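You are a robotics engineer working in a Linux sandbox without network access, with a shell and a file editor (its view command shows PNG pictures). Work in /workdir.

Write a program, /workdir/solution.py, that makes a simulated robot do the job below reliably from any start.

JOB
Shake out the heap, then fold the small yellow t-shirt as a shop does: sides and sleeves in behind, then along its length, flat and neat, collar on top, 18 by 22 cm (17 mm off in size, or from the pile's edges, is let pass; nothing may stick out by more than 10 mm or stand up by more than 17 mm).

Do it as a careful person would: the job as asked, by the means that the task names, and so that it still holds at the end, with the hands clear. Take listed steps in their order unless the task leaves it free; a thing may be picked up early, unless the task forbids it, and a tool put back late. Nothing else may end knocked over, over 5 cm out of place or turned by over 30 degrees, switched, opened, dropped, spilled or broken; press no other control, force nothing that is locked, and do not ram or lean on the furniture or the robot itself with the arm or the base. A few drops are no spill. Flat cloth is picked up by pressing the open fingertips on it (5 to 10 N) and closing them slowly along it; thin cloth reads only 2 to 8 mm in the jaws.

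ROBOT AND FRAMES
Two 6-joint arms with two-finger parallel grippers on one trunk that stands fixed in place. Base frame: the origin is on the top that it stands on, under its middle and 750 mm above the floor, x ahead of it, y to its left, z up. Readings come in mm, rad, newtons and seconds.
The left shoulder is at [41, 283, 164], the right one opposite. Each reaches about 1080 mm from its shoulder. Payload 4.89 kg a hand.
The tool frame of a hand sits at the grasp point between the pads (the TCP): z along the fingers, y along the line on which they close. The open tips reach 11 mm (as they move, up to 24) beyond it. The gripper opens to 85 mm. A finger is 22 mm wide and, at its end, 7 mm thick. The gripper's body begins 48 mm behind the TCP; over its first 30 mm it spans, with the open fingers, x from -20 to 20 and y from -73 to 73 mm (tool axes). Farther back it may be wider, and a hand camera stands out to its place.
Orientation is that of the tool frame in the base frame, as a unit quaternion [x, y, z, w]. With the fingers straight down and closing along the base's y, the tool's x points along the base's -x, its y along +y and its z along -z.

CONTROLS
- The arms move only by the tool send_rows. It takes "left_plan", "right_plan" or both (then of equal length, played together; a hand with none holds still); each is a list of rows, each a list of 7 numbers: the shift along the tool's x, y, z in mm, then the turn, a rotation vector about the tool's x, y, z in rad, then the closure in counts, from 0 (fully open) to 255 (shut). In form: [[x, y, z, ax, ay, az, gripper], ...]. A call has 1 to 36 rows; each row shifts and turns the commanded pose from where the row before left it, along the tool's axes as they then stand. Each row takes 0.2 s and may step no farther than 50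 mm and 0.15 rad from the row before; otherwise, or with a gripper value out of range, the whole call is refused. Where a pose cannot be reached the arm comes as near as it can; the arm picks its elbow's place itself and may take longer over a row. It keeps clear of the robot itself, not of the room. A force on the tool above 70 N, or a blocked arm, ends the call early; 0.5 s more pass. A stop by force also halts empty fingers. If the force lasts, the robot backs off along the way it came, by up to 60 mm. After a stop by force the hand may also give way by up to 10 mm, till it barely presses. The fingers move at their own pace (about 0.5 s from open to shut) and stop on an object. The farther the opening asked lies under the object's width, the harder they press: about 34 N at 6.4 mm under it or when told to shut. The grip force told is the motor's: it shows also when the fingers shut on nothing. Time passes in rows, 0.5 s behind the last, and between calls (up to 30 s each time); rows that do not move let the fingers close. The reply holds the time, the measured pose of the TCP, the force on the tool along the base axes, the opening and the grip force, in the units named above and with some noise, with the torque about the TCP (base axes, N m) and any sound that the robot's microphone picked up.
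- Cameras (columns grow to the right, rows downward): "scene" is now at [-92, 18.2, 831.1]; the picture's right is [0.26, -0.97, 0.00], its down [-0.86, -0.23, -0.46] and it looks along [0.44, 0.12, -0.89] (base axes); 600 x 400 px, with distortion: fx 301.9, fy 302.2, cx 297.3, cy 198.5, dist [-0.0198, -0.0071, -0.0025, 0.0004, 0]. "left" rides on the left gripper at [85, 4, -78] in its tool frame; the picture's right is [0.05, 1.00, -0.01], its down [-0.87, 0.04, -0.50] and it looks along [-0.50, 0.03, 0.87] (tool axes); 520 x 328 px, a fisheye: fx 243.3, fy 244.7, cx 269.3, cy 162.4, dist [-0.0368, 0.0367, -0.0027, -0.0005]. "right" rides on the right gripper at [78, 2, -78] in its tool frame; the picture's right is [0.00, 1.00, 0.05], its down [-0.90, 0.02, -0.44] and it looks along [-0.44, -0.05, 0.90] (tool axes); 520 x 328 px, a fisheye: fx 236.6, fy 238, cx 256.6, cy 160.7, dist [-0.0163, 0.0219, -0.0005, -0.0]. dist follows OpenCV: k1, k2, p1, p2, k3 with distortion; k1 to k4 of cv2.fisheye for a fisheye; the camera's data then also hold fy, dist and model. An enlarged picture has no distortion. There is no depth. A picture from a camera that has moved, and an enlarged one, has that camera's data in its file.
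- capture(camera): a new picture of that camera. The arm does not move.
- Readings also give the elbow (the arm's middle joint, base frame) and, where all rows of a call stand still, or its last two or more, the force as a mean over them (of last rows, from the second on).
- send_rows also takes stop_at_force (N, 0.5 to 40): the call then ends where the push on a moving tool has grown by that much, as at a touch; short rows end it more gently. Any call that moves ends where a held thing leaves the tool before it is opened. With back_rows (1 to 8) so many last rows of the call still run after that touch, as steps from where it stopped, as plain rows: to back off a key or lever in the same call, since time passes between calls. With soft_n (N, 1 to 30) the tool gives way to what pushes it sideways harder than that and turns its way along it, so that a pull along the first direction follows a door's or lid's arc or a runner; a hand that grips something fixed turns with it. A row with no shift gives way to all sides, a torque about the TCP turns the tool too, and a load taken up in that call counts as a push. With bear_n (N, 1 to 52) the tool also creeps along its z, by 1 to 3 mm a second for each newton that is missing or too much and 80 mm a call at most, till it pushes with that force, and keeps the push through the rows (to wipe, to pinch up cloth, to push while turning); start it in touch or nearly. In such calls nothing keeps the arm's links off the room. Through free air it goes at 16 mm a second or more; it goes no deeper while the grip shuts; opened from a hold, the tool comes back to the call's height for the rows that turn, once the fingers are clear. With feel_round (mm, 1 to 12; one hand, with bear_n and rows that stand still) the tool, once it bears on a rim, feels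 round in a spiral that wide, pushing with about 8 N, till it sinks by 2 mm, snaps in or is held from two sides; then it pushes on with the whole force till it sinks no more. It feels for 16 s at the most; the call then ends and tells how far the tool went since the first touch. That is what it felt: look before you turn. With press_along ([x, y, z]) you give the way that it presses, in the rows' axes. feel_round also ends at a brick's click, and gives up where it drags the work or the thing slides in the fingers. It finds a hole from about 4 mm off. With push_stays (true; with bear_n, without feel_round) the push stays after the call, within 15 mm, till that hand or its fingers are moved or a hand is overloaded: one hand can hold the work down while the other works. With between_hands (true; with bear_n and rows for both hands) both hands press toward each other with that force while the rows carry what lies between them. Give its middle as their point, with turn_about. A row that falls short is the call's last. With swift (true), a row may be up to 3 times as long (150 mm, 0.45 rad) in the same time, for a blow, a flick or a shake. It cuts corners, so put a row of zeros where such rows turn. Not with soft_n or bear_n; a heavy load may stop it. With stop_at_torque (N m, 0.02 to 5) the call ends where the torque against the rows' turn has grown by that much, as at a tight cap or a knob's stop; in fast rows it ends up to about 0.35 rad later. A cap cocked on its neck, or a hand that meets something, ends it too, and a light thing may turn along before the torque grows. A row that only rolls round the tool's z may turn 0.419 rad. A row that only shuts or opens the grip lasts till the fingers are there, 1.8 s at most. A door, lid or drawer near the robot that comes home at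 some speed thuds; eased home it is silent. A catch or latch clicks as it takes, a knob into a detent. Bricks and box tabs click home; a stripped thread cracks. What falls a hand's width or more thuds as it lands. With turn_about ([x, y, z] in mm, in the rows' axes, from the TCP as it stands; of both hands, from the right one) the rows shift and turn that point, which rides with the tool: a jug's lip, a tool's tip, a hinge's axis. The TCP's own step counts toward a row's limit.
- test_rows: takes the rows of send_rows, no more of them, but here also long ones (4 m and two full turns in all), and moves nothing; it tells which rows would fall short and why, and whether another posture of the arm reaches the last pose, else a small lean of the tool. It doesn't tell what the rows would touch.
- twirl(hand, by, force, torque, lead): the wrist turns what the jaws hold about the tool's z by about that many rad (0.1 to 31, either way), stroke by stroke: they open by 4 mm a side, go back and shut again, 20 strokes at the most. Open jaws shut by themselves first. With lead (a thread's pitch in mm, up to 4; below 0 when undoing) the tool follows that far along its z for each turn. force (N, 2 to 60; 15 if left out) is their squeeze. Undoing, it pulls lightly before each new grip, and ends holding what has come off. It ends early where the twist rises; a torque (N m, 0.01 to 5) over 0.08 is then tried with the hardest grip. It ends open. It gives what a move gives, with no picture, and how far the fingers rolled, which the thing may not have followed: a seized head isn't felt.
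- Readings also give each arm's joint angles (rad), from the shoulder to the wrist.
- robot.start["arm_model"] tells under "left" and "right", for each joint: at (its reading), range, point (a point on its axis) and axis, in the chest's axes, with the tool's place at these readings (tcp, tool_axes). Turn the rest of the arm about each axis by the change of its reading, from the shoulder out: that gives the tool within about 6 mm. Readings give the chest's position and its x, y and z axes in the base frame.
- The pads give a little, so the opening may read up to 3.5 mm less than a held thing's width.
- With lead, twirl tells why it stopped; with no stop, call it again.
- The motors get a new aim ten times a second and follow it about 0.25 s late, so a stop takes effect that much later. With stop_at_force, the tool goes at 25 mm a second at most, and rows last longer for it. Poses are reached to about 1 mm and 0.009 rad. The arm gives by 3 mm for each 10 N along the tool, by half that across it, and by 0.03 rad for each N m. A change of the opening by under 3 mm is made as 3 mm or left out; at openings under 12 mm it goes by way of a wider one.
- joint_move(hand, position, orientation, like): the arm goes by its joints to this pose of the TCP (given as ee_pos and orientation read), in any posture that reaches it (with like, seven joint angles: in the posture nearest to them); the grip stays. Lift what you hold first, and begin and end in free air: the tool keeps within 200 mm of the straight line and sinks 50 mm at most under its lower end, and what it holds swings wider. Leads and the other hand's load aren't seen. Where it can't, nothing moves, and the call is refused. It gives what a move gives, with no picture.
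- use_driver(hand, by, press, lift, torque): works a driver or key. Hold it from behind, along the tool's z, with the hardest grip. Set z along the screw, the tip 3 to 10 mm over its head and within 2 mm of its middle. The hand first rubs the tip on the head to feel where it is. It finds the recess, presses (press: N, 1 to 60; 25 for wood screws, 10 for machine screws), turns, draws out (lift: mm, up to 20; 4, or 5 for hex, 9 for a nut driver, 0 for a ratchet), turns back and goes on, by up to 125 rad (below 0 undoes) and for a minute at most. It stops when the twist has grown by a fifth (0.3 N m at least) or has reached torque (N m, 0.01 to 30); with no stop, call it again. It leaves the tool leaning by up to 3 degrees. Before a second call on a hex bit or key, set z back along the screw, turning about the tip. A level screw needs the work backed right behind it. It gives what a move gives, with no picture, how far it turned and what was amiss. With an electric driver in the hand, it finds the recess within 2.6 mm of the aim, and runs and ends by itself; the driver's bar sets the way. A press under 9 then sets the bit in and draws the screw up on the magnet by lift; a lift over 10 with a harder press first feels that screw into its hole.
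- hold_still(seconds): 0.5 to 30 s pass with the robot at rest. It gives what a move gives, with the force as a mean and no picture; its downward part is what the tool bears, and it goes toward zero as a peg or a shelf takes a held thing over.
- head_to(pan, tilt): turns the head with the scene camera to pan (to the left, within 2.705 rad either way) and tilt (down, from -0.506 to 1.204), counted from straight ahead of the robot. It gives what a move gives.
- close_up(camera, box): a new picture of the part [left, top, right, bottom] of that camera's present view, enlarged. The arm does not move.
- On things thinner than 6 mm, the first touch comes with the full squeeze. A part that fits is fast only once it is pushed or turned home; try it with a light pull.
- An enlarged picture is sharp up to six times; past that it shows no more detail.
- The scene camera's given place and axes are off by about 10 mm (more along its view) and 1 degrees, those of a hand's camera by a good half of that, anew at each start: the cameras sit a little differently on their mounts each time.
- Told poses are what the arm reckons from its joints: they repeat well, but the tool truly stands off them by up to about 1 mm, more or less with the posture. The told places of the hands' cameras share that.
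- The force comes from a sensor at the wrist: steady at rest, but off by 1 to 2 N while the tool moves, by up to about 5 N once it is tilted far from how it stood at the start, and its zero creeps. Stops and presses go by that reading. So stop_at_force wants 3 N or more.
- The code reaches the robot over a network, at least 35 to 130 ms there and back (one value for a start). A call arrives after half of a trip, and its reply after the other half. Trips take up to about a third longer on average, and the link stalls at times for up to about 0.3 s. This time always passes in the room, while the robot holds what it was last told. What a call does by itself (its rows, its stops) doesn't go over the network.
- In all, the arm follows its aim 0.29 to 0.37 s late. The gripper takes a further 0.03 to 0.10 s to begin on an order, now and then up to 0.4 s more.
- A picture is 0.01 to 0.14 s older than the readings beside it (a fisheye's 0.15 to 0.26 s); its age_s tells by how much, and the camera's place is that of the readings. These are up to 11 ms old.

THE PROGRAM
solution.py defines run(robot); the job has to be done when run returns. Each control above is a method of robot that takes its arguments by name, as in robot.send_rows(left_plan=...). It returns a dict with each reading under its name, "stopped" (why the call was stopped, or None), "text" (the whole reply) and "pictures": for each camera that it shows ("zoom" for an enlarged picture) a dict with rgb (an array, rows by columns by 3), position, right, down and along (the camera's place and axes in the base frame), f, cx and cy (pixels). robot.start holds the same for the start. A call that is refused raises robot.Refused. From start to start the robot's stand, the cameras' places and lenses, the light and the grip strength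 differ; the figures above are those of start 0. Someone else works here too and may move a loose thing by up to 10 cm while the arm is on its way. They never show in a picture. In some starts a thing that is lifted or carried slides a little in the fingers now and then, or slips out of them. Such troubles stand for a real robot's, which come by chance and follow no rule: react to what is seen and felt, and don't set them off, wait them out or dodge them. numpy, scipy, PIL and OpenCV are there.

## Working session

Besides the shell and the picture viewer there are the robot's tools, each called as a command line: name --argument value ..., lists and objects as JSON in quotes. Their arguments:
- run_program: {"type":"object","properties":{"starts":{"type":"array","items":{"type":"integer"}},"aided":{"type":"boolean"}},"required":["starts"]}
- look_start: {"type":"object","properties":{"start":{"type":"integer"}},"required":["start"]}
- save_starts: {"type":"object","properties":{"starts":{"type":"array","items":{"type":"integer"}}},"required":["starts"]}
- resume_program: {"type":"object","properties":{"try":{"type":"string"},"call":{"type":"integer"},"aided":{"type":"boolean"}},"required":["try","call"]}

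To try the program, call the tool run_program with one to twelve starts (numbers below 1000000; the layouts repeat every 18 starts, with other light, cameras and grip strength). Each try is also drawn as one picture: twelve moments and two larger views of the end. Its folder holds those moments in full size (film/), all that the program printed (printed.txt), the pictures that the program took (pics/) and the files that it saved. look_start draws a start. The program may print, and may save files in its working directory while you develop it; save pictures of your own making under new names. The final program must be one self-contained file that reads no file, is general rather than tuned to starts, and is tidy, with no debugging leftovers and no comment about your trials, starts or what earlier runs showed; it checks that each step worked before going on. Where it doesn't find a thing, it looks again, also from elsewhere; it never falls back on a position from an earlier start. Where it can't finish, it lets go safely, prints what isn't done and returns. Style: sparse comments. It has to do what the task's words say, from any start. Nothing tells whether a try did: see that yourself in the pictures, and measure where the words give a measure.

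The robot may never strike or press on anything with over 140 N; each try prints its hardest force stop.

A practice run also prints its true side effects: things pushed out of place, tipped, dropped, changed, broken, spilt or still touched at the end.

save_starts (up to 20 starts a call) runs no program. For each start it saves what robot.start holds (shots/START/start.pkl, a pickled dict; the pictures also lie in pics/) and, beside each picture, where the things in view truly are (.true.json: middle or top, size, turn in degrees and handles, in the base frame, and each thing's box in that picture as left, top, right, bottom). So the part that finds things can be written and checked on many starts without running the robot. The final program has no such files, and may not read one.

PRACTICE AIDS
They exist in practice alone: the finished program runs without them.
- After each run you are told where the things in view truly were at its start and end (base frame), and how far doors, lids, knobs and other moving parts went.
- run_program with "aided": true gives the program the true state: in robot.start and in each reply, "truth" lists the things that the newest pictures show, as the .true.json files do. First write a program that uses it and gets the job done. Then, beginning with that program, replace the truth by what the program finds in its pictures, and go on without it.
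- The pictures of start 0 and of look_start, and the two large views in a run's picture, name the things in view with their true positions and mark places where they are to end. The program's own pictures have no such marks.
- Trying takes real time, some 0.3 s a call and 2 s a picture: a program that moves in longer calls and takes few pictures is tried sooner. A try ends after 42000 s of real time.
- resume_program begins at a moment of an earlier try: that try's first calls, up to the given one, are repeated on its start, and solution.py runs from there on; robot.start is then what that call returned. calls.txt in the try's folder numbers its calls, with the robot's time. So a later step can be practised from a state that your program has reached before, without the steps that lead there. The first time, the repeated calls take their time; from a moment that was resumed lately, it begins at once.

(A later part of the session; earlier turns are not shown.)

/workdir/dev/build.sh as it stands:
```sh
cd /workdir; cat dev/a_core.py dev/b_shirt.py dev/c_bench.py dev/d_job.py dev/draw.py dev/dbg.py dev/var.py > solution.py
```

```bash
cd /workdir; cat dev/d_job.py; cat dev/dbg.py dev/var.py
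```

```text
# ---------------------------------------------------------------- shaking out

HANG_AT = np.array([300.0, 0.0])
LONGEST = 520.0
UNKNOWN_BY_ONE = np.array([(-30, -15), (30, -15), (100, 300), (60, 440), (-60, 440), (-100, 300)], float)
UNKNOWN_BY_TWO = np.array([(-230, -15), (230, -15), (190, 200), (110, 330), (-110, 330), (-190, 200)], float)
SHOULDER_GRIP = np.array([105.0, 386.0])
HEM_GRIP = np.array([128.0, 0.0])


class Hold:
    """Cloth carried by one or both hands, on a line that runs from the right hand to the left one."""

    def __init__(self, held, inward):
        self.hands = [h for h in HANDS if h in held]
        spots = [held[h].spot for h in self.hands]
        self.middle = np.mean(spots, 0)
        self.span = norm(spots[0] - spots[-1])
        line = spots[0] - spots[-1] if len(spots) == 2 else perp(inward)
        self.angle = np.pi / 2 + wrap(angle_of(line) - np.pi / 2)
        self.twist = {h: held[h].yaw - self.angle for h in self.hands}
        self.twist = {h: t - wrap(t, np.pi / 2) for h, t in self.twist.items()}

    def ways(self, stages):
        """Stages are (middle, z, angle of the line, lean)."""
        return {h: [pose(middle + SIDE[h] * heading(angle) * self.span / 2, z, angle + self.twist[h], lean)
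                    for middle, z, angle, lean in stages] for h in self.hands}


class Spreader:
    """Lifts the shirt by the best places in sight, shakes it and lays it out again."""

    def __init__(self, bench, folder):
        self.bench, self.rig, self.folder = bench, bench.rig, folder
        self.last_spots = []
        self.history = []

    def known_holds(self, fit):
        """(name, grips, their places in the pattern), best first."""
        def free(spot, radius=45):
            return fit.shows(spot, radius) >= 0.6 and fit.single(spot)

        def edge_grip(spot, bite):
            edge, outward = fit.edge_at(spot)
            return Grip.at_edge(edge + outward * np.clip(fit.sight.inside(edge), -12, 12), outward, bite)

        holds = []
        for name, spot in (("shoulders", SHOULDER_GRIP), ("hem", HEM_GRIP)):
            spots = [spot, spot * (-1, 1)]
            if all(free(s) for s in spots):
                holds.append((name, [edge_grip(s, 26) for s in spots], np.array(spots)))
        for side in (1, -1):
            spots = PATTERN[[vertex(HEM, side), vertex(CUFF_TOP, side)]]
            if all(free(s, 35) for s in spots):
                holds.append(("side", self.tip_grips(fit.sight, fit.point(HEM, side), fit.point(CUFF_TOP, side)), spots))
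        return holds

    @staticmethod
    def tip_grips(sight, *tips):
        spots = [sight.nearest(tip, 13) for tip in tips]
        along = spots[0] - (spots[1] if len(spots) == 2 else sight.middle)
        return [Grip(spot, angle_of(along), 40.0) for spot in spots]

    def tips(self, sight):
        """Corners that stick out of the outline, with how sharply they do."""
        ring = sight.ring
        sharp = ((2 * ring - np.roll(ring, 10, 0) - np.roll(ring, -10, 0)) * normals_of(ring, 10)).sum(1) / 2
        peaks = np.flatnonzero((sharp == ndimage.maximum_filter1d(sharp, 17, mode="wrap")) & (sharp > 8))
        return [(ring[i], sharp[i], sight.normals[i]) for i in peaks
                if self.bench.grid.sample(self.bench.free, sight.nearest(ring[i], 13)) > -30
                and self.bench.on_table(sight.nearest(ring[i], 13))]

    def blind_holds(self, sight):
        tips, ranked = self.tips(sight), []
        for (a, sharp_a, _), (b, sharp_b, _) in itertools.combinations(tips, 2):
            again = len(self.last_spots) == 2 and all(norm(np.array(self.last_spots) - p).min() < 70 for p in (a, b))
            if norm(a - b) > 300 and not again:
                ranked.append((1000 + norm(a - b) + 2 * (sharp_a + sharp_b), "ends", self.tip_grips(sight, a, b)))
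        for tip, sharp, outward in tips:
            hidden = max(outward @ unit(tip - self.bench.camera["position"][:2]) - 0.2, 0) * (sight.cover < 0.35)
            again = any(norm(tip - old) < 70 for old in self.last_spots)
            ranked.append((norm(tip - sight.middle) + 3 * sharp - 120 * hidden - 150 * again, "tip",
                           self.tip_grips(sight, tip)))
        ranked.append((-1000, "middle", [Grip(sight.nearest(sight.middle, 25), 0.0, 40.0)]))
        return [(name, grips, None) for _, name, grips in sorted(ranked, key=lambda r: -r[0])]

    def step(self, sight, fit):
        bench = self.bench
        holds = (self.known_holds(fit) if fit else []) + self.blind_holds(sight)
        holds.sort(key=lambda hold: self.history[-2:] == [hold[0]] * 2)
        for name, grips, spots in holds:
            if not all(bench.on_table(g.spot) for g in grips):
                continue
            height = self.hanging_shape(spots, len(grips))[:, 1].max() + 50
            _, held, ways = bench.share_out(grips, lambda held: self.lift_ways(held, sight, spots, height))
            if held:
                break
        else:
            raise Setback("no part of the shirt is in reach")
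        if spots is not None and next(iter(held)) != "left":
            spots = spots[::-1]
        self.history.append(name)
        show(sight, fit, [g.spot for g in grips], name)  #D
        self.last_spots = [g.spot for g in grips]
        bench.pinch(held, by_touch=sight.cover < 0.55)
        self.rig.go(ways)
        bench.check_hold(held)
        hold = Hold(held, sight.middle - grips[0].spot)
        hold.middle = self.hang_place()
        if len(held) == 2:
            hold.angle = np.pi / 2
            hold.span = self.stretch(LONGEST if spots is None else norm(spots[0] - spots[1]) + 10)
        self.shake(hold)
        direction = None
        if spots is not None:
            direction = 1 if self.front_in_sight() else -1
        self.lay(hold, spots, direction)

    def hang_place(self):
        line = np.stack([np.arange(220.0, HANG_AT[0] + 60, 10), np.zeros(14)], 1)
        return line[np.minimum(self.bench.grid.sample(self.bench.free, line), 220).argmax()]

    def lift_ways(self, held, sight, spots, height):
        hold = Hold(held, sight.middle - next(iter(held.values())).spot)
        z, level = self.bench.z, np.zeros(2)
        first = {h: pose(g.spot + 0.3 * (sight.middle - hold.middle), z + 150, g.yaw) for h, g in held.items()}
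        if len(held) == 2:
            hold.span = max(hold.span - 15, 170 if spots is None else norm(spots[0] - spots[1]) - 70)
        top = hold.ways([(self.hang_place(), z + height, np.pi / 2 if len(held) == 2 else hold.angle, level)])
        return {h: [first[h]] + top[h] for h in held}

    @staticmethod
    def hanging_shape(spots, count):
        """The outline as (toward the left hand, down from the hands)."""
        if spots is None:
            return UNKNOWN_BY_TWO if count == 2 else UNKNOWN_BY_ONE
        along, middle = unit(spots[0] - spots[1]), spots.mean(0)
        below = perp(along) * np.sign(perp(along) @ (PATTERN_MIDDLE - middle))
        return (PATTERN - middle - 20 * below) @ np.stack([along, below], 1)

    def stretch(self, most):
        rig = self.rig
        span = rig.pose["left"][1] - rig.pose["right"][1]
        if most > span + 4:
            rig.go({h: [moved(rig.pose[h], (0, SIDE[h] * (most - span) / 2))] for h in HANDS}, 25, ramp=0, stop_at_force=3.2)
        status("stretched")  #D
        self.bench.check_hold(HANDS)
        return rig.pose["left"][1] - rig.pose["right"][1] - 8

    def shake(self, hold):
        z = self.rig.pose[hold.hands[0]][2]
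        swings = [(0, 0), (60, 0), (-60, 30), (70, -20), (-60, 30), (40, 0), (0, 0)]
        stages = [(hold.middle + (ahead, 0), z + up, hold.angle, np.zeros(2)) for ahead, up in swings]
        stopped = self.rig.play(hold.ways(stages), swift=True)
        if stopped:
            raise Setback(stopped)
        self.bench.check_hold(hold.hands)

    def front_in_sight(self):
        """Whether the hanging shirt turns its print to the camera."""
        tops = np.array([self.rig.pose[h][:3] for h in HANDS])
        sheet = np.vstack([tops, tops[::-1] - 330 * UP])
        pic = self.bench.enlarged(sheet, 45)
        within = cv2.fillConvexPoly(np.zeros(pic["rgb"].shape[:2], np.uint8), project(pic, sheet).astype(np.int32), 1) > 0
        cloth = find_cloth(pic["rgb"], self.bench.tone, within)
        log("front", find_print(pic["rgb"], cloth & within, 40).sum())  #D
        return find_print(pic["rgb"], cloth & within, 40).any()

    def lay_stages(self, end, angle, travel, drop, lean):
        z = self.bench.z
        path = [(drop - 20, drop + 25, 0), (0.78 * drop, 0.9 * drop, 0), (0.45 * drop, 0.55 * drop, 0.3),
                (0.18 * drop, 0.22 * drop, 0.8), (22, 24, 1), (0, 12, 1)]
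        return [(end - before * travel, z + up, angle, -share * lean * travel) for before, up, share in path]

    def lay(self, hold, spots, direction):
        """Draws the cloth out on the table; direction 1 is toward the robot, -1 away from it."""
        bench = self.bench
        shape = self.hanging_shape(spots, len(hold.hands))
        edge = spaced(shape, 35)
        middles = bench.grid.xy[::8, ::8][bench.free[::8, ::8] > 70]
        middles = middles[norm(middles - HANG_AT) < 300]
        options = []
        for turn in np.radians(np.arange(-60, 61, 10) if len(hold.hands) == 2 else np.arange(-180, 180, 15)):
            angle = hold.angle + turn
            for sign in ((-1,) if len(hold.hands) == 1 else (1, -1) if direction is None else (direction,)):
                travel = sign * perp(heading(angle))
                points = edge[:, :1] * heading(angle) - edge[:, 1:] * travel
                ends = middles - points.mean(0)
                clear = bench.grid.sample(bench.free, ends[:, None] + points).min(1)
                awkward = 6 * abs(turn) if len(hold.hands) == 2 else 25 * abs(travel[0]) + 2 * abs(turn)
                scores = np.minimum(clear, 35) - 0.05 * norm(middles - (330, 0)) - awkward
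                options += [(scores[i], ends[i], angle, travel) for i in np.argsort(-scores)[:12]]
        options.sort(key=lambda option: -option[0])
        best = None
        for score, end, angle, travel in options:
            if best and score <= best[0]:
                break
            for lean in (0.5, 0.25, 0.0):
                ways = hold.ways(self.lay_stages(end, angle, travel, shape[:, 1].max(), lean))
                if self.rig.room(ways) > 5:
                    score -= 20 * (0.5 - lean)
                    if spots is not None:
                        flat = end + shape[:, :1] * heading(angle) - shape[:, 1:] * travel
                        score -= 3 * max(18 - self.folder.ease(flat), 0)
                    if not best or score > best[0]:
                        best = (score, ways)
                    break
        if not best:
            raise Setback("there is no room to lay the shirt out")
        log("lay", best[0], *[w[-1] for w in best[1].values()])  #D
        self.rig.go(best[1], 230)
        status("laid")  #D
        self.last_spots = [self.rig.pose[h][:2] for h in hold.hands]
        bench.let_go(hold.hands)


# ---------------------------------------------------------------- folding

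WIDTH, LENGTH = 180.0, 220.0


class Frame:
    """The shirt's own axes on the table: across from its middle line, and up from its hem."""

    def __init__(self, origin, axis):
        self.origin, self.axis = origin, unit(axis)
        self.across = -perp(self.axis)

    @classmethod
    def of(cls, vertices):
        def mean(*parts):
            return np.mean([vertices[vertex(p, s)] for p in parts for s in (1, -1)], 0)
        return cls(mean(HEM), mean(NECK) - mean(HEM))

    def to_table(self, points):
        points = np.asarray(points, float)
        return self.origin + points[..., :1] * self.across + points[..., 1:] * self.axis

    def to_shirt(self, points):
        return (points - self.origin) @ np.stack([self.across, self.axis], 1)


class Folder:
    def __init__(self, bench):
        self.bench, self.rig = bench, bench.rig

    def plan(self, grips, line, outward, rise, bend, layers, steps=8):
        """Shares out a fold of the gripped edge over the line through `line`."""
        def arcs(held, lean):
            ways = {}
            for h, grip in held.items():
                radius = (grip.spot - line) @ outward
                ways[h] = []
                for share in np.arange(1, steps + 1) / steps:
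                    gone = (2 * radius - bend) * (1 - np.cos(np.pi * share)) / 2
                    up = rise * radius * np.sin(np.pi * share) + (layers + 9 * np.sin(lean)) * share
                    ways[h].append(pose(grip.spot - gone * outward, self.bench.z + 2 + up, grip.yaw,
                                        lean * share * outward, seconds=2.0 / steps))
            return ways

        for lean in (0.7, 0.45, 0.2):
            ease, held, ways = self.bench.share_out(grips, lambda held: arcs(held, lean))
            if held:
                return ease * lean / 0.7, held, ways
        return 0.0, None, None

    def side_plan(self, frame, side, hem, cuff, steps=8):
        outward = side * frame.across
        grips = [Grip.at_edge(hem, outward, VAR["hem_bite"]), Grip.at_edge(cuff, outward, 32)]
        return self.plan(grips, frame.origin + outward * WIDTH / 2, outward, 0.8, 7, 7, steps)

    def length_plan(self, frame, shoulders, line, steps=8):
        grips = [Grip.at_edge(edge, frame.axis, 24) for edge in shoulders]
        return self.plan(grips, frame.to_table((0, line)), frame.axis, VAR["rise"], 14, 12, steps)

    def ease(self, vertices):
        """How freely the arms could fold a shirt that lay there."""
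        frame = Frame.of(vertices)
        eases = [self.side_plan(frame, s, *frame.to_table(HALF[[HEM, CUFF_TOP]] * (s, 1) + [(0, 20), (0, 0)]), 2)[0]
                 for s in (1, -1)]
        return min(*eases, self.length_plan(frame, frame.to_table([(68, 405), (-68, 405)]), 200, 2)[0])

    def carry_out(self, plan, sight):
        _, held, ways = plan
        if not held:
            raise Setback("the fold is out of reach")
        show(sight, None, [g.spot for g in held.values()] + [w[-1][:2] for w in ways.values()], "fold")  #D
        self.bench.pinch(held)
        snap(self.bench)  #D
        self.rig.go(ways, 170)
        status("folded")  #D
        snap(self.bench)  #D
        self.bench.check_hold(held)
        self.bench.let_go(held, 26.0)

    @staticmethod
    def edge_along(sight, start, way):
        """Where a line from inside the shirt leaves its outline."""
        run = np.arange(0.0, 330)
        inside = sight.inside(start + run[:, None] * way) > 0
        return start + way * (np.argmin(inside) - 0.5)

    def cuff_tip(self, sight, frame, side):
        points = frame.to_shirt(sight.ring) * (side, 1)
        points = points[points[:, 1] > 170]
        reach = points[:, 0].max()
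        return frame.to_table((side * reach, points[points[:, 0] > reach - 25, 1].mean())), reach

    def lies_ready(self, fit):
        if fit is None or fit.crease is not None or fit.sight.print is not None:
            return False
        frame = Frame.of(fit.flat)
        log("ready?", fit.misfit, fit.sight.cover, [self.cuff_tip(fit.sight, frame, s)[1] for s in (1, -1)], frame.to_shirt(fit.flat))  #D
        return fit.misfit < 200 and fit.sight.cover > 0.88 and min(self.cuff_tip(fit.sight, frame, s)[1] for s in (1, -1)) > 185

    def fold(self, fit):
        sight, frame = fit.sight, Frame.of(fit.flat)
        for side in (1, -1):
            hem = self.edge_along(sight, fit.point(HEM, side) + 22 * frame.axis - 40 * side * frame.across, side * frame.across)
            self.carry_out(self.side_plan(frame, side, hem, self.cuff_tip(sight, frame, side)[0]), sight)
            sight = self.bench.look(5)
            log("widths", [[round(frame.to_shirt(self.edge_along(sight, frame.to_table((0, h)), s * frame.across))[0]) for h in range(20, 390, 45)] for s in (1, -1)])  #D
        top = frame.to_shirt(sight.ring)[:, 1].max()
        shoulders = [self.edge_along(sight, frame.to_table((s * 68, 250)), frame.axis) for s in (1, -1)]
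        self.carry_out(self.length_plan(frame, shoulders, top - 216), sight)
        sight = self.bench.look(10)
        p = frame.to_shirt(sight.ring); log("packet", top, p.min(0), p.max(0))  #D
        show(sight, None, [], "end", [frame.to_table([(-90, top - 216), (90, top - 216), (90, top - 436), (-90, top - 436)])])  #D


def run(robot):
    bench = Bench(robot)
    begin(robot, bench)  #D
    bench.survey()
    folder = Folder(bench)
    spreader = Spreader(bench, folder)
    for _ in range(6):
        try:
            sight = bench.look()
            fit = best_fit(sight, [None] + sight.creases()) if sight.cover > 0.5 else None
            log("look", sight.cover, fit and fit.misfit)  #D
            if fit and fit.misfit > 330:
                fit = None
            if folder.lies_ready(fit):
                show(sight, fit, [], "ready")  #D
                folder.fold(fit)
                return
            spreader.step(sight, fit)
        except Setback as trouble:
            log("SETBACK", trouble, bench.rig.reading["text"][-600:].replace("\n", "|"))  #D
            bench.put_down()
    show(bench.look(), None, [], "gave up")  #D

import time, pickle, traceback
_T0 = time.time()
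_RIG = []
def log(*a):
    def f(v):
        if isinstance(v, np.ndarray): return np.round(v, 1).tolist()
        if isinstance(v, (float, np.floating)): return round(float(v), 2)
        return v
    with open("log.txt", "a") as o:
        print("[%5.1f|%4d]" % (_RIG[0].reading["clock"] if _RIG else 0, time.time() - _T0), *map(f, a), file=o)
def status(tag):
    r = _RIG[0].reading
    log(tag, *["%s %s F%s w%s" % (h[0], r[h + "_ee_pos"], r[h + "_ft_force"], r[h + "_width"]) for h in HANDS], (r["stopped"] or "")[:40])
_N = [0, 0]
VAR = {}
def begin(robot, bench):
    _RIG.append(bench.rig)
    k = int(round(robot.start["pictures"]["scene"]["f"] * 10)) if "scene" in robot.start["pictures"] else 0
    VAR.update(variant(k)); log("variant", VAR)
def note_truth(reply):
    for t in reply.get("truth", [])[:1]:
        if t["lies_open"] > 0.25 or t["top_z"] > 200:
            log("truth", *[str(np.array(t[k]).astype(int).tolist()).replace(" ", "") for k in ("own_corners", "neck")], t["lies_open"], "top", t["top_z"], t["centre"], {k: v for k, v in t.items() if k not in ("own_corners", "neck", "lies_open", "top_z", "centre", "name", "corners")} or "")
def keep(bench, pic):
    _N[1] += 1
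    pickle.dump(dict(pic=pic, z=bench.z, tone=bench.tone, top=np.packbits(bench.top), corr=bench.correction), open("look%02d.pkl" % _N[1], "wb"))
def show(sight, fit, marks, text, lines=()):
    _N[0] += 1; log("ACT", _N[0], text, *marks)
    cv2.imwrite("v%02d.jpg" % _N[0], draw(sight, fit, marks, text, lines))
def snap(bench):
    if VAR.get("snap"):
        for h in HANDS: bench.robot.capture(camera=h)
def variant(k):
    return dict(hem_bite=[18, 25][k % 2], rise=[0.55, 0.8][k // 2 % 2], snap=1)
_run = run
def run(robot):
    try: _run(robot)
    except Exception: log(traceback.format_exc()); status("fail")
```

```bash
cd /workdir; sh dev/build.sh; python3 dev/fake.py 9 | tail -5; cat dev/draw.py dev/mont.py dev/util.py dev/fake.py
```

```text
[145.3|   4] folded l [192.4, 52.3, 35.6] F[-0.2, 0.1, -0.3] w4 r [219.7, -81.7, 35.6] F[0.0, -0.2, 0.0] w4 
[148.4|   4] let go l [410.0, 190.0, 364.0] F[-0.2, 0.1, -0.3] w36 r [410.0, -190.0, 364.0] F[0.0, -0.2, 0.0] w36 
[148.4|   4] packet 442.87 [-224.6, -6.3] [247.9, 439.2]
[148.4|   4] ACT 8 end


def draw(sight, fit=None, marks=(), text="", lines=()):
    g = sight.grid; K = 2
    im = cv2.resize(sight.rgb[..., ::-1], None, fx=K, fy=K, interpolation=cv2.INTER_CUBIC)
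    px = lambda p: np.round((g.pixel(p) + 0.5) * K - 0.5).astype(np.int32)
    for p in px(sight.ring[::2]): cv2.circle(im, tuple(p.tolist()), 1, (255, 0, 0), -1)
    if fit is not None:
        pts, _, over = fit.edge()
        for p, m, o in zip(px(pts), fit.matched, over): cv2.circle(im, tuple(p.tolist()), 2, (0, 120, 0) if m else (255, 0, 255) if o else (0, 0, 255), -1)
        for part, name in ((HEM, "H"), (CUFF_TOP, "C"), (NECK, "N")):
            for s in (1, -1): cv2.putText(im, name, tuple(px(fit.point(part, s)).tolist()), 0, .7, (0, 0, 0), 2)
        text = "mis %.0f %s" % (fit.misfit, text)
    if sight.print is not None: cv2.circle(im, tuple(px(sight.print).tolist()), 14, (255, 255, 0), 2)
    for m in marks: cv2.drawMarker(im, tuple(px(m).tolist()), (0, 0, 200), cv2.MARKER_TILTED_CROSS, 18, 3)
    for l in lines: cv2.polylines(im, [px(np.array(l))], True, (255, 255, 255), 1)
    c = px((sight.ring.min(0) + sight.ring.max(0)) / 2); R = int(290 * K / g.cell)
    im = cv2.copyMakeBorder(im, R, R, R, R, cv2.BORDER_CONSTANT)[c[1]:c[1] + 2 * R, c[0]:c[0] + 2 * R].copy()
    t = "cov %.2f %s" % (sight.cover, text)
    cv2.putText(im, t, (4, im.shape[0] - 10), 0, .7, (0, 0, 0), 4); cv2.putText(im, t, (4, im.shape[0] - 10), 0, .7, (255, 255, 255), 2)
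    return im
import sys,cv2,numpy as np,glob,os
def mont(files,out,cols=3,w=600,h=400):
    ims=[]
    for f in files:
        im=cv2.imread(f) if isinstance(f,str) else f
        s=min(w/im.shape[1],h/im.shape[0]); im=cv2.resize(im,None,fx=s,fy=s,interpolation=cv2.INTER_AREA if s<1 else cv2.INTER_CUBIC)[:h,:w]
        c=np.zeros((h,w,3),np.uint8); c[:im.shape[0],:im.shape[1]]=im
        if isinstance(f,str):
            t=os.path.basename(f)[:-4]
            cv2.putText(c,t,(4,14),0,.45,(0,0,0),3); cv2.putText(c,t,(4,14),0,.45,(255,255,255),1)
        ims.append(c)
    cols=min(cols,len(ims))
    while len(ims)%cols: ims.append(ims[0]*0)
    cv2.imwrite(out,np.vstack([np.hstack(ims[i:i+cols]) for i in range(0,len(ims),cols)]))
if __name__=='__main__':
    a=sys.argv
    mont(a[4:],'/workdir/m1.png',int(a[1]),int(a[2]),int(a[3]))
import json,glob,sys,os,cv2,numpy as np
sys.path.insert(0,'/workdir/dev')
from mont import mont
def load(p):
    d=json.load(open(p.replace('.png','.json')))
    for k in ('position','right','down','along'): d[k]=np.array(d[k])
    d['rgb']=cv2.imread(p)[...,::-1].copy(); return d
def pics(run,kind='zoom'): return sorted(glob.glob(f'/workdir/runs/{run}/pics/*{kind}.png'))
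"""Kinematic stand-in: replays pictures, checks row limits and catches plain bugs."""
import sys,pickle,time,os; sys.path.insert(0,'/workdir/dev')
from util import *
from scipy.spatial.transform import Rotation as Rot
from kin import Arm as KArm
class Fake:
    class Refused(Exception): pass
    def __init__(s,n,shots):
        s.start=pickle.load(open(f'/workdir/shots/{n}/start.pkl','rb')); s.r=dict(s.start); s.shots=shots; s.i=0; s.held=False
        s.k={h:KArm(s.start['arm_model'][h],np.array([0,0,164.])) for h in('left','right')}; s.q={h:s.k[h].at for h in s.k}
    def head_to(s,**k): return s.r
    def hold_still(s,**k): return s.r
    def test_rows(s,**k): return {'text':'every row is in reach'}
    def capture(s,camera): return {'pictures':{camera:s.shots[min(s.i,len(s.shots)-1)]}}
    def close_up(s,camera,box): return {'pictures':{'zoom':s.shots[min(s.i,len(s.shots)-1)]}}
    def send_rows(s,**k):
        r=s.r=dict(s.r); r['stopped']=None
        for h in s.k:
            if h+'_plan' not in k: continue
            p=np.array(r[h+'_ee_pos']); R=Rot.from_quat(r[h+'_orientation']); rows=np.array(k[h+'_plan']); m=3 if k.get('swift') else 1
            assert len(rows)<=36 and np.linalg.norm(rows[:,:3],axis=1).max()<=50*m and np.linalg.norm(rows[:,3:6],axis=1).max()<=.15*m,rows
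            for row in rows:
                p=p+R.apply(row[:3]); R=R*Rot.from_rotvec(row[3:6])
                q=s.k[h].ik(p,R.as_matrix(),s.q[h])
                if q is None: print('IK FAIL',h,p)
                else: s.q[h]=q
                if 'stop_at_force' in k and p[2]<21: r['stopped']='force'; break
            r[h+'_ee_pos']=np.round(p,1).tolist(); r[h+'_orientation']=R.as_quat().tolist(); r[h+'_width']=max(4,round(85-rows[-1,6]/3))
            r[h+'_joint angles']=np.insert(s.q[h],2,0).tolist()
            if 'bear_n' in k: s.held=True
        if s.held and min(r['left_width'],r['right_width'])>20: s.held=False; s.i+=1
        r['clock']+=len(rows)*.2+.7
        return r
if __name__=='__main__':
    os.makedirs('/tmp/f',exist_ok=True); os.chdir('/tmp/f'); os.system('rm -f /tmp/f/*')
    G={}; exec(open('/workdir/solution.py').read(),G)
    n=int(sys.argv[1]); sh=[load(pics(f'006_start{n}','scene')[1]),load(pics(f'006_start{n}')[5]),load(pics(f'006_start{n}')[-1])]
    flat=dict(sh[0]); flat['rgb']=flat['rgb'].copy()
    P=G['turned'](G['PATTERN']-[0,215],-1.3)+[340,20]
    cv2.fillPoly(flat['rgb'],[np.round(G['project'](flat,np.c_[P,0*P[:,0]])).astype(np.int32)],(230,200,60)); sh.append(flat)
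    G['run'](Fake(n,sh)); print(open('log.txt').read())
```

run_program --starts '[0,3,5,8,9,14]' --aided true

```text
start 0: the program ran to its end; ended at 155 s after 77 calls; force stops 0; side effects: none; picture: runs/009_start0/film.png
truly, at the start (base frame, mm): small yellow t-shirt middle [333.0, 21.0, 22.0], its own corners (two of the hem, then the upper outer ends) [[409.0, 45.0, -8.0], [341.0, 18.0, -9.0], [262.0, 104.0, -9.0], [405.0, -40.0, -9.0]], the middle of its top edge [247.0, 22.0, -5.0], 21% lying open
truly, at the end (base frame, mm): small yellow t-shirt middle [440.0, -24.0, -2.0], its own corners (two of the hem, then the upper outer ends) [[461.0, 248.0, -8.0], [273.0, 101.0, -8.0], [359.0, -191.0, 0.0], [326.0, -44.0, -7.0]], the middle of its top edge [530.0, -198.0, -8.0], 57% lying open

start 3: the program ran to its end; ended at 97 s after 54 calls; force stops 0; side effects: none; picture: runs/009_start3/film.png
truly, at the start (base frame, mm): small yellow t-shirt middle [361.0, -33.0, 29.0], its own corners (two of the hem, then the upper outer ends) [[410.0, -25.0, -1.0], [398.0, -14.0, -1.0], [306.0, 44.0, -1.0], [446.0, -38.0, -1.0]], the middle of its top edge [346.0, -34.0, 3.0], 18% lying open
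truly, at the end (base frame, mm): small yellow t-shirt middle [335.0, -74.0, 11.0], its own corners (two of the hem, then the upper outer ends) [[329.0, 50.0, 4.0], [304.0, 148.0, 2.0], [387.0, 44.0, -1.0], [397.0, -208.0, 16.0]], the middle of its top edge [452.0, -146.0, 0.0], 46% lying open

start 5: the program ran to its end; ended at 41 s after 26 calls; force stops 0; side effects: none; picture: runs/009_start5/film.png
truly, at the start (base frame, mm): small yellow t-shirt middle [235.0, 4.0, 20.0], its own corners (two of the hem, then the upper outer ends) [[310.0, 58.0, -5.0], [235.0, 27.0, 24.0], [188.0, 110.0, -6.0], [282.0, -69.0, -6.0]], the middle of its top edge [147.0, 37.0, -1.0], 20% lying open
truly, at the end (base frame, mm): small yellow t-shirt middle [331.0, 21.0, 8.0], its own corners (two of the hem, then the upper outer ends) [[216.0, 206.0, 4.0], [364.0, 79.0, 8.0], [347.0, -214.0, 12.0], [349.0, 180.0, -5.0]], the middle of its top edge [360.0, -45.0, -4.0], 47% lying open

start 8: the program ran to its end; ended at 99 s after 53 calls; force stops 0; side effects: none; picture: runs/009_start8/film.png
truly, at the start (base frame, mm): small yellow t-shirt middle [402.0, 53.0, 20.0], its own corners (two of the hem, then the upper outer ends) [[395.0, -6.0, -4.0], [418.0, 32.0, 13.0], [480.0, -12.0, -7.0], [273.0, 41.0, -7.0]], the middle of its top edge [456.0, 66.0, -7.0], 21% lying open
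truly, at the end (base frame, mm): small yellow t-shirt middle [323.0, -13.0, 3.0], its own corners (two of the hem, then the upper outer ends) [[332.0, -186.0, -7.0], [308.0, -94.0, 25.0], [357.0, 244.0, 26.0], [264.0, -154.0, 0.0]], the middle of its top edge [207.0, 72.0, -7.0], 51% lying open

start 9: the program ran to its end; ended at 149 s after 74 calls; force stops 0; side effects: none; picture: runs/009_start9/film.png
truly, at the start (base frame, mm): small yellow t-shirt middle [420.0, 11.0, 25.0], its own corners (two of the hem, then the upper outer ends) [[497.0, 19.0, -3.0], [438.0, 34.0, -3.0], [376.0, 88.0, -3.0], [469.0, -80.0, -4.0]], the middle of its top edge [327.0, 19.0, 1.0], 21% lying open
truly, at the end (base frame, mm): small yellow t-shirt middle [327.0, 22.0, 11.0], its own corners (two of the hem, then the upper outer ends) [[325.0, -32.0, 16.0], [329.0, -191.0, 10.0], [433.0, 87.0, -4.0], [279.0, 91.0, -4.0]], the middle of its top edge [286.0, 163.0, 7.0], 37% lying open

start 14: the program ran to its end; ended at 40 s after 26 calls; force stops 0; side effects: none; picture: runs/009_start14/film.png
truly, at the start (base frame, mm): small yellow t-shirt middle [256.0, -21.0, 32.0], its own corners (two of the hem, then the upper outer ends) [[314.0, -76.0, 1.0], [258.0, -29.0, 1.0], [294.0, 82.0, 1.0], [237.0, -114.0, 1.0]], the middle of its top edge [215.0, 55.0, 5.0], 21% lying open
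truly, at the end (base frame, mm): small yellow t-shirt middle [341.0, 28.0, 16.0], its own corners (two of the hem, then the upper outer ends) [[291.0, -26.0, 34.0], [381.0, -164.0, 2.0], [296.0, -135.0, 8.0], [375.0, 264.0, 7.0]], the middle of its top edge [264.0, 56.0, 1.0], 37% lying open
truly, parts that move: brown order carton right top flap turns from 90 (shut) to 0 (open) degrees: -0 at the start, -0 to -0 on the way, -0 at the end; brown order carton back top flap turns from 90 (shut) to 0 (open) degrees: 0 at the start, 0 to 0 on the way, 0 at the end; brown order carton right wall turns from 90 (shut) to 0 (open) degrees: 2 at the start, 2 to 2 on the way, 2 at the end; brown order carton back wall turns from 90 (shut) to 0 (open) degrees: 178 at the start, 178 to 178 on the way, 178 at the end; brown order carton right bottom flap turns from 90 (shut) to 0 (open) degrees: -0 at the start, -0 to -0 on the way, -0 at the end
```

```bash
cd /workdir; for s in 5 14; do echo == $s; cut -c1-330 runs/009_start$s/log.txt; done; for s in 0 3 8 9; do echo == $s; grep -v -e truth -e 'let go' -e ' tip ' runs/009_start$s/log.txt | cut -c1-200 | grep -e ACT -e look -e SETB -e Error -e front -e survey -e lay -e File; done
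```

```text
== 5
[  0.0|   0] variant {'hem_bite': 18, 'rise': 0.8, 'snap': 1}
[  5.5|   6] tip left [169.2, 150.5, 140.6] [5.4, 0.5] 0.69
[  5.5|   7] tip right [169.3, -149.9, 140.6] [5.8, 14.3] 0.61
[  8.2|  11] tip left [392.6, 265.4, 45.4] [11.9, 2.4] 0.83
[  8.2|  11] tip right [355.1, -208.7, 45.0] [10.1, 17.3] 0.75
[ 20.4|  23] survey [-6.799808005567844, -6.599808187975789] [-0.0037, -0.0122, 0.0178, -5.5391, 0.3065, -1.81] [-0.0, 0.4, 0.0, 0.0, 0.1, -0.2, -0.1, -0.2]
[ 20.4|  25] look 0.23 None
[ 20.4|  25] ACT 1 tip [190.0, 112.0]
[ 25.4|  37] down l [188.3, 116.5, 22.6] F[0.2, 0.2, 0.7] w39.6 r [418.4, -431.4, 363.2] F[-0.1, 0.3, -0.2] w35.6 
[ 27.9|  65] pinched l [190.1, 112.4, 21.1] F[-0.5, 1.1, 5.4] w2.9 r [418.4, -431.4, 363.2] F[-0.7, 0.2, 0.4] w35.6 
[ 33.4| 113] lay 29.45 [354.3, -214.1, 5.3, -1.4, -0.1, 0.5, 0.0, 0.0]
[ 38.3| 161] laid l [355.4, -226.7, 25.4] F[-0.1, 0.7, -0.1] w2.4 r [418.3, -431.6, 363.2] F[0.2, -0.7, -0.2] w35.6 
[ 40.3| 174] SETBACK the left hand fell short of its aim other arm; short by 19.0 mm and 0.0 rad)|right_ee_pos: [418.4, -431.4, 363.2]|right_orientation: [-0.387, 0.922, 0.001, 0.0]|right_ft_force: [-0.1, -0.7, -0.4]|right_moment: [0.1, -0.01, -0.01]|right_width: 35.6|right_gripper_force: 0.1|right_joint angles: [-0.415, -0.377,
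[ 41.3| 175] Traceback (most recent call last):
  File "solution.py", line 1220, in run
    spreader.step(sight, fit)
    ~~~~~~~~~~~~~^^^^^^^^^^^^
  File "solution.py", line 989, in step
    self.lay(hold, spots, direction)
    ~~~~~~~~^^^^^^^^^^^^^^^^^^^^^^^^
  File "solution.py", line 1086, in lay
    bench.let_go(hold.hands)
    ~~~~~~~~~~~~^^^^^^^^^^^^
  File "solution.py", line 859, in let_go
    rig.go(ways, TRAVEL)
    ~~~~~~^^^^^^^^^^^^^^
  File "solution.py", line 236, in go
    raise Setback(stopped)
<run_path>.Setback: the left hand fell short of its aim

During handling of the above exception, another exception occurred:

Traceback (most recent call last):
  File "solution.py", line 1282, in run
    try: _run(robot)
         ~~~~^^^^^^^
  File "solution.py", line 1223, in run
    bench.put_down()
    ~~~~~~~~~~~~~~^^
  File "solution.py", line 870, in put_down
    self.let_go(HANDS, 50.0)
    ~~~~~~~~~~~^^^^^^^^^^^^^
  File "solution.py", line 859, in let_go
    rig.go(ways, TRAVEL)
    ~~~~~~^^^^^^^^^^^^^^
  File "solution.py", line 236, in go
    raise Setback(stopped)
<run_path>.Setback: stopped in row 3 (left hand): the arm was blocked (arm near the other arm); the commanded pose is now the measured one

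[ 41.3| 175] fail l [358.8, -247.0, 93.2] F[-0.2, 0.2, -0.9] w48.0 r [418.4, -431.4, 363.3] F[0.1, -0.7, -0.1] w47.5 stopped in row 3 (left hand): the arm wa
== 14
[  0.0|   0] variant {'hem_bite': 25, 'rise': 0.55, 'snap': 1}
[  5.9|   7] tip left [168.6, 149.7, 140.5] [-34.8, 6.5] 0.65
[  5.9|   7] tip right [169.1, -150.2, 140.9] [-19.3, 10.6] 0.65
[  8.8|  11] tip left [506.0, 265.1, 45.0] [-29.8, -3.8] 0.83
[  8.8|  11] tip right [430.9, -57.3, 45.0] [-20.4, 3.1] 0.83
[ 19.6|  22] survey [0.0001918871703416869, -0.099808156160897] [-0.0165, -0.0048, 0.0007, 6.0161, -1.237, -15.2104] [0.1, 0.1, -0.1, 0.0, 0.2, 0.1, -0.2, -0.2]
[ 19.6|  23] look 0.22 None
[ 19.6|  23] ACT 1 tip [238.0, -124.0]
[ 24.4|  36] down l [420.1, 429.8, 364.0] F[-0.2, -0.5, 0.1] w36.3 r [236.2, -128.5, 27.4] F[-0.2, -0.6, 0.3] w40.5 
[ 26.2|  50] pinched l [420.1, 429.9, 363.9] F[0.1, -0.2, 0.2] w36.3 r [237.5, -123.8, 26.2] F[0.3, 0.1, 1.8] w3.7 
[ 31.7| 101] lay 27.93 [367.0, 243.5, 12.0, 1.3, -0.1, -0.5, 0.0, 0.0]
[ 36.4| 150] laid l [419.9, 429.9, 364.4] F[0.1, -0.4, 0.0] w36.3 r [369.6, 255.5, 30.6] F[-0.8, -1.0, 6.1] w3.7 
[ 38.3| 163] SETBACK the left hand fell short of its aim force: [-0.1, 0.4, -0.7]|right_moment: [-0.11, 0.05, 0.02]|right_width: 30.4|right_gripper_force: 0.2|right_joint angles: [1.019, 1.141, 0.0, 0.461, 1.117, 1.728, -0.281]|right_elbow: [256.8, -87.1, 341.1]|right hand out of reach, approached as far as the arm can: row 6 (r
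[ 39.5| 165] Traceback (most recent call last):
  File "solution.py", line 1220, in run
    spreader.step(sight, fit)
    ~~~~~~~~~~~~~^^^^^^^^^^^^
  File "solution.py", line 989, in step
    self.lay(hold, spots, direction)
    ~~~~~~~~^^^^^^^^^^^^^^^^^^^^^^^^
  File "solution.py", line 1086, in lay
    bench.let_go(hold.hands)
    ~~~~~~~~~~~~^^^^^^^^^^^^
  File "solution.py", line 859, in let_go
    rig.go(ways, TRAVEL)
    ~~~~~~^^^^^^^^^^^^^^
  File "solution.py", line 236, in go
    raise Setback(stopped)
<run_path>.Setback: the left hand fell short of its aim

During handling of the above exception, another exception occurred:

Traceback (most recent call last):
  File "solution.py", line 1282, in run
    try: _run(robot)
         ~~~~^^^^^^^
  File "solution.py", line 1223, in run
    bench.put_down()
    ~~~~~~~~~~~~~~^^
  File "solution.py", line 870, in put_down
    self.let_go(HANDS, 50.0)
    ~~~~~~~~~~~^^^^^^^^^^^^^
  File "solution.py", line 859, in let_go
    rig.go(ways, TRAVEL)
    ~~~~~~^^^^^^^^^^^^^^
  File "solution.py", line 236, in go
    raise Setback(stopped)
<run_path>.Setback: the left hand fell short of its aim

[ 39.5| 165] fail l [419.8, 429.8, 367.6] F[-0.1, -0.2, -0.6] w48.1 r [374.0, 273.6, 73.8] F[-0.6, 0.7, -0.6] w48.3 
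== 0
[ 20.4|  22] survey [-9.999951962819221, -9.999952007966684] [0.0018, -0.0103, 0.0037, -6.1617, 5.8276, -13.419] [0.4, 0.5, -0.5, -0.1, -0.1, -0.2, 0.2, -0.0]
[ 20.4|  24] look 0.23 None
[ 32.6| 116] lay 28.86 [340.9, 233.2, 2.0, 1.5, -0.0, -0.5, 0.0, 0.0]
[ 41.2| 195] look 0.46 None
[ 41.2| 195] ACT 2 ends [356.0, 258.0] [262.0, -174.0]
[ 55.6| 305] lay 30.28 [402.0, 239.7, 2.0, -1.2, -0.5, -0.2, 0.0, 0.0] [572.8, -229.8, 2.0, 1.9, -0.5, -0.2, 0.0, 0.0]
[ 63.3| 378] look 0.82 290.75
[ 63.3| 378] ACT 3 shoulders [347.1, 161.5] [267.0, -40.3]
[ 74.2| 482] front 0
[ 74.2| 485] lay -14.29 [507.3, 4.7, 2.0, 1.4, -0.5, 0.1, 0.0, 0.0] [470.4, -204.0, 2.0, 1.4, -0.5, 0.1, 0.0, 0.0]
[ 84.4| 561] look 0.97 282.89
[ 84.4| 561] ACT 4 shoulders [470.6, -202.4] [509.8, -17.1]
[ 96.2| 650] front 0
[ 96.2| 653] lay -14.53 [507.3, 20.7, 2.0, -1.7, -0.5, 0.1, 0.0, 0.0] [470.4, -188.1, 2.0, 1.4, -0.5, 0.1, 0.0, 0.0]
[106.8| 733] look 0.94 296.34
[106.8| 733] ACT 5 side [178.0, 82.0] [472.0, 92.0]
[120.2| 831] front 0
[120.2| 831] SETBACK there is no room to lay the shirt out 1.573, -1.161]|left_elbow: [-49.1, 458.8, 572.9]|right_ee_pos: [319.4, -160.1, 494.8]|right_orientation: [0.707, 0.708, 0.0, 0.001]|right_ft_
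[132.3| 899] look 0.37 None
[132.3| 899] ACT 6 ends [322.0, 204.0] [338.0, -190.0]
[147.2| 994] lay 32.21 [452.3, 247.3, 2.0, -1.4, -0.5, -0.1, 0.0, 0.0] [534.3, -217.7, 2.0, 1.7, -0.5, -0.1, 0.0, 0.0]
[154.9|1043] ACT 7 gave up
== 3
[ 18.3|  21] survey [-2.599759778515793, -2.1998080324425224] [0.0065, -0.0124, 0.0091, -5.6551, -0.8134, 4.2621] [-0.0, -0.2, 0.2, 0.4, 0.0, -0.0, -0.2, -0.2]
[ 18.3|  23] look 0.2 None
[ 29.9| 136] lay 30.24 [361.5, 231.4, 9.6, -1.7, -0.1, -0.5, 0.0, 0.0]
[ 37.5| 229] look 0.3 None
[ 37.5| 229] ACT 2 ends [364.0, 276.0] [266.0, -22.0]
[ 52.1| 370] lay 34.02 [479.3, 203.0, 9.6, -1.6, -0.5, 0.0, 0.0, 0.0] [479.3, -187.0, 9.6, 1.6, -0.5, 0.0, 0.0, 0.0]
[ 58.7| 446] look 0.55 216.6
[ 58.7| 446] ACT 3 ends [352.0, 138.0] [490.0, -192.0]
[ 71.2| 559] lay 34.02 [479.3, 206.0, 9.6, -1.6, -0.5, 0.0, 0.0, 0.0] [479.3, -189.9, 9.6, 1.6, -0.5, 0.0, 0.0, 0.0]
[ 77.8| 612] look 0.41 None
[ 89.8| 705] lay 29.43 [369.3, -230.2, 9.6, -1.4, -0.1, 0.5, 0.0, 0.0]
[ 96.4| 759] SETBACK the left hand fell short of its aim ther arm; short by 43.0 mm and 0.0 rad)|right_ee_pos: [419.2, -430.3, 364.2]|right_orientation: [-0.389, 0.921, 0.0, -0.003]|right_ft_force: [0
  File "solution.py", line 1220, in run
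  File "solution.py", line 989, in step
    self.lay(hold, spots, direction)
  File "solution.py", line 1086, in lay
  File "solution.py", line 859, in let_go
  File "solution.py", line 236, in go
  File "solution.py", line 1282, in run
  File "solution.py", line 1223, in run
  File "solution.py", line 870, in put_down
  File "solution.py", line 859, in let_go
  File "solution.py", line 236, in go
== 8
[ 20.1|  23] survey [-8.49990401295825, -8.399807818196015] [-0.0253, -0.0925, -0.0299, -33.6543, 18.6235, -61.1221] [5.2, -10.2, -3.8, 18.1, -1.2, 2.0, 1.0, -1.7]
[ 20.1|  25] look 0.24 None
[ 31.5|  96] lay 30.01 [318.8, 217.0, 3.6, 1.6, 0.0, -0.5, 0.0, 0.0]
[ 39.8| 165] look 0.46 None
[ 39.8| 165] ACT 2 ends [334.0, 232.0] [454.0, -180.0]
[ 54.2| 291] lay 30.28 [402.3, 238.7, 3.6, -1.2, -0.5, -0.2, 0.0, 0.0] [572.5, -228.8, 3.6, 1.9, -0.5, -0.2, 0.0, 0.0]
[ 61.4| 356] look 0.84 489.4
[ 61.4| 356] ACT 3 ends [456.0, 218.0] [626.0, -246.0]
[ 74.0| 478] lay 30.28 [399.8, 245.5, 3.6, -1.2, -0.5, -0.2, 0.0, 0.0] [574.9, -235.6, 3.6, 1.9, -0.5, -0.2, 0.0, 0.0]
[ 81.7| 528] look 0.84 346.3
[ 91.8| 590] lay 30.91 [355.5, 216.1, 3.6, 1.5, -0.1, -0.5, 0.0, 0.0]
[ 98.4| 644] SETBACK the left hand fell short of its aim ht_ft_force: [0.1, -1.1, 0.2]|right_moment: [0.14, 0.0, 0.01]|right_width: 30.0|right_gripper_force: 0.0|right_joint angles: [1.033, 0.986, 0.0
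  File "solution.py", line 1220, in run
  File "solution.py", line 989, in step
    self.lay(hold, spots, direction)
  File "solution.py", line 1086, in lay
  File "solution.py", line 859, in let_go
  File "solution.py", line 236, in go
  File "solution.py", line 1282, in run
  File "solution.py", line 1223, in run
  File "solution.py", line 870, in put_down
  File "solution.py", line 859, in let_go
  File "solution.py", line 236, in go
== 9
[ 19.6|  22] survey [-4.599759940705351, -4.699616292385208] [-0.0052, -0.0089, 0.0215, 6.2626, -13.94, -17.5934] [0.3, 0.4, -0.0, -0.3, 0.0, -0.2, -0.2, 0.1]
[ 19.6|  23] look 0.29 None
[ 32.0| 142] lay 29.71 [347.4, 232.8, 7.4, 1.5, -0.0, -0.5, 0.0, 0.0]
[ 40.2| 206] look 0.4 None
[ 40.2| 206] ACT 2 ends [356.0, 248.0] [314.0, -172.0]
[ 54.4| 335] lay 32.21 [534.7, 203.6, 7.4, -1.7, -0.5, 0.1, 0.0, 0.0] [452.0, -265.2, 7.4, 1.4, -0.5, 0.1, 0.0, 0.0]
[ 61.5| 425] look 0.65 172.35
[ 61.5| 425] ACT 3 hem [490.6, -237.1] [321.0, -113.7]
[ 74.3| 528] front 928
[ 74.3| 530] lay 1.4 [177.3, 129.5, 7.4, -1.6, 0.5, -0.0, 0.0, 0.0] [177.3, -113.5, 7.4, 1.6, 0.5, -0.0, 0.0, 0.0]
[ 85.2| 596] look 0.87 356.67
[ 85.2| 596] ACT 4 ends [180.0, 142.0] [512.0, -114.0]
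[ 99.1| 710] lay 31.42 [553.8, 237.3, 7.4, -1.7, -0.5, 0.1, 0.0, 0.0] [464.9, -266.9, 7.4, -1.7, -0.5, 0.1, 0.0, 0.0]
[107.6| 758] look 0.55 187.87
[107.6| 758] ACT 5 ends [570.0, 188.0] [332.0, -118.0]
[121.0| 863] lay 33.25 [495.3, 228.3, 7.4, -1.6, -0.5, 0.0, 0.0, 0.0] [495.3, -212.2, 7.4, 1.6, -0.5, 0.0, 0.0, 0.0]
[127.8| 907] look 0.42 None
[140.1| 966] lay 30.61 [358.7, -231.8, 7.4, 1.7, -0.1, 0.5, 0.0, 0.0]
[148.3|1008] ACT 7 gave up
```

```bash
cd /workdir; python3 dev/mont.py 4 450 450 runs/009_start0/v*.jpg runs/009_start3/v*.jpg; cp m1.png m2.png;  python3 dev/mont.py 4 450 450 runs/009_start8/v*.jpg runs/009_start9/v*.jpg; ls runs/009_start8/pics; grep tip runs/009_start8/log.txt
```

```text
000_left.json
000_left.png
000_right.json
000_right.png
000_scene.json
000_scene.png
003_scene.json
003_scene.png
004_scene.json
004_scene.png
006_zoom.json
006_zoom.png
007_zoom.json
007_zoom.png
008_scene.json
008_scene.png
010_zoom.json
010_zoom.png
011_zoom.json
011_zoom.png
019_scene.json
019_scene.png
020_zoom.json
020_zoom.png
031_scene.json
031_scene.png
032_zoom.json
032_zoom.png
044_scene.json
044_scene.png
045_zoom.json
045_zoom.png
056_scene.json
056_scene.png
057_zoom.json
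057_zoom.png
[  5.6|   7] tip left [168.6, 150.2, 139.9] [-52.9, 62.1] 0.65
[  5.6|   7] tip right [169.4, -149.8, 139.6] [15.5, -17.0] 0.46
[  8.1|  11] tip left [316.8, 265.7, 44.6] [-53.8, 47.8] 0.85
[  8.1|  11] tip right [506.9, -265.3, 44.9] [-26.9, 44.8] 0.73
[ 20.1|  25] ACT 1 tip [272.0, 44.0]
[ 81.7| 528] ACT 4 tip [248.0, -196.0]
```

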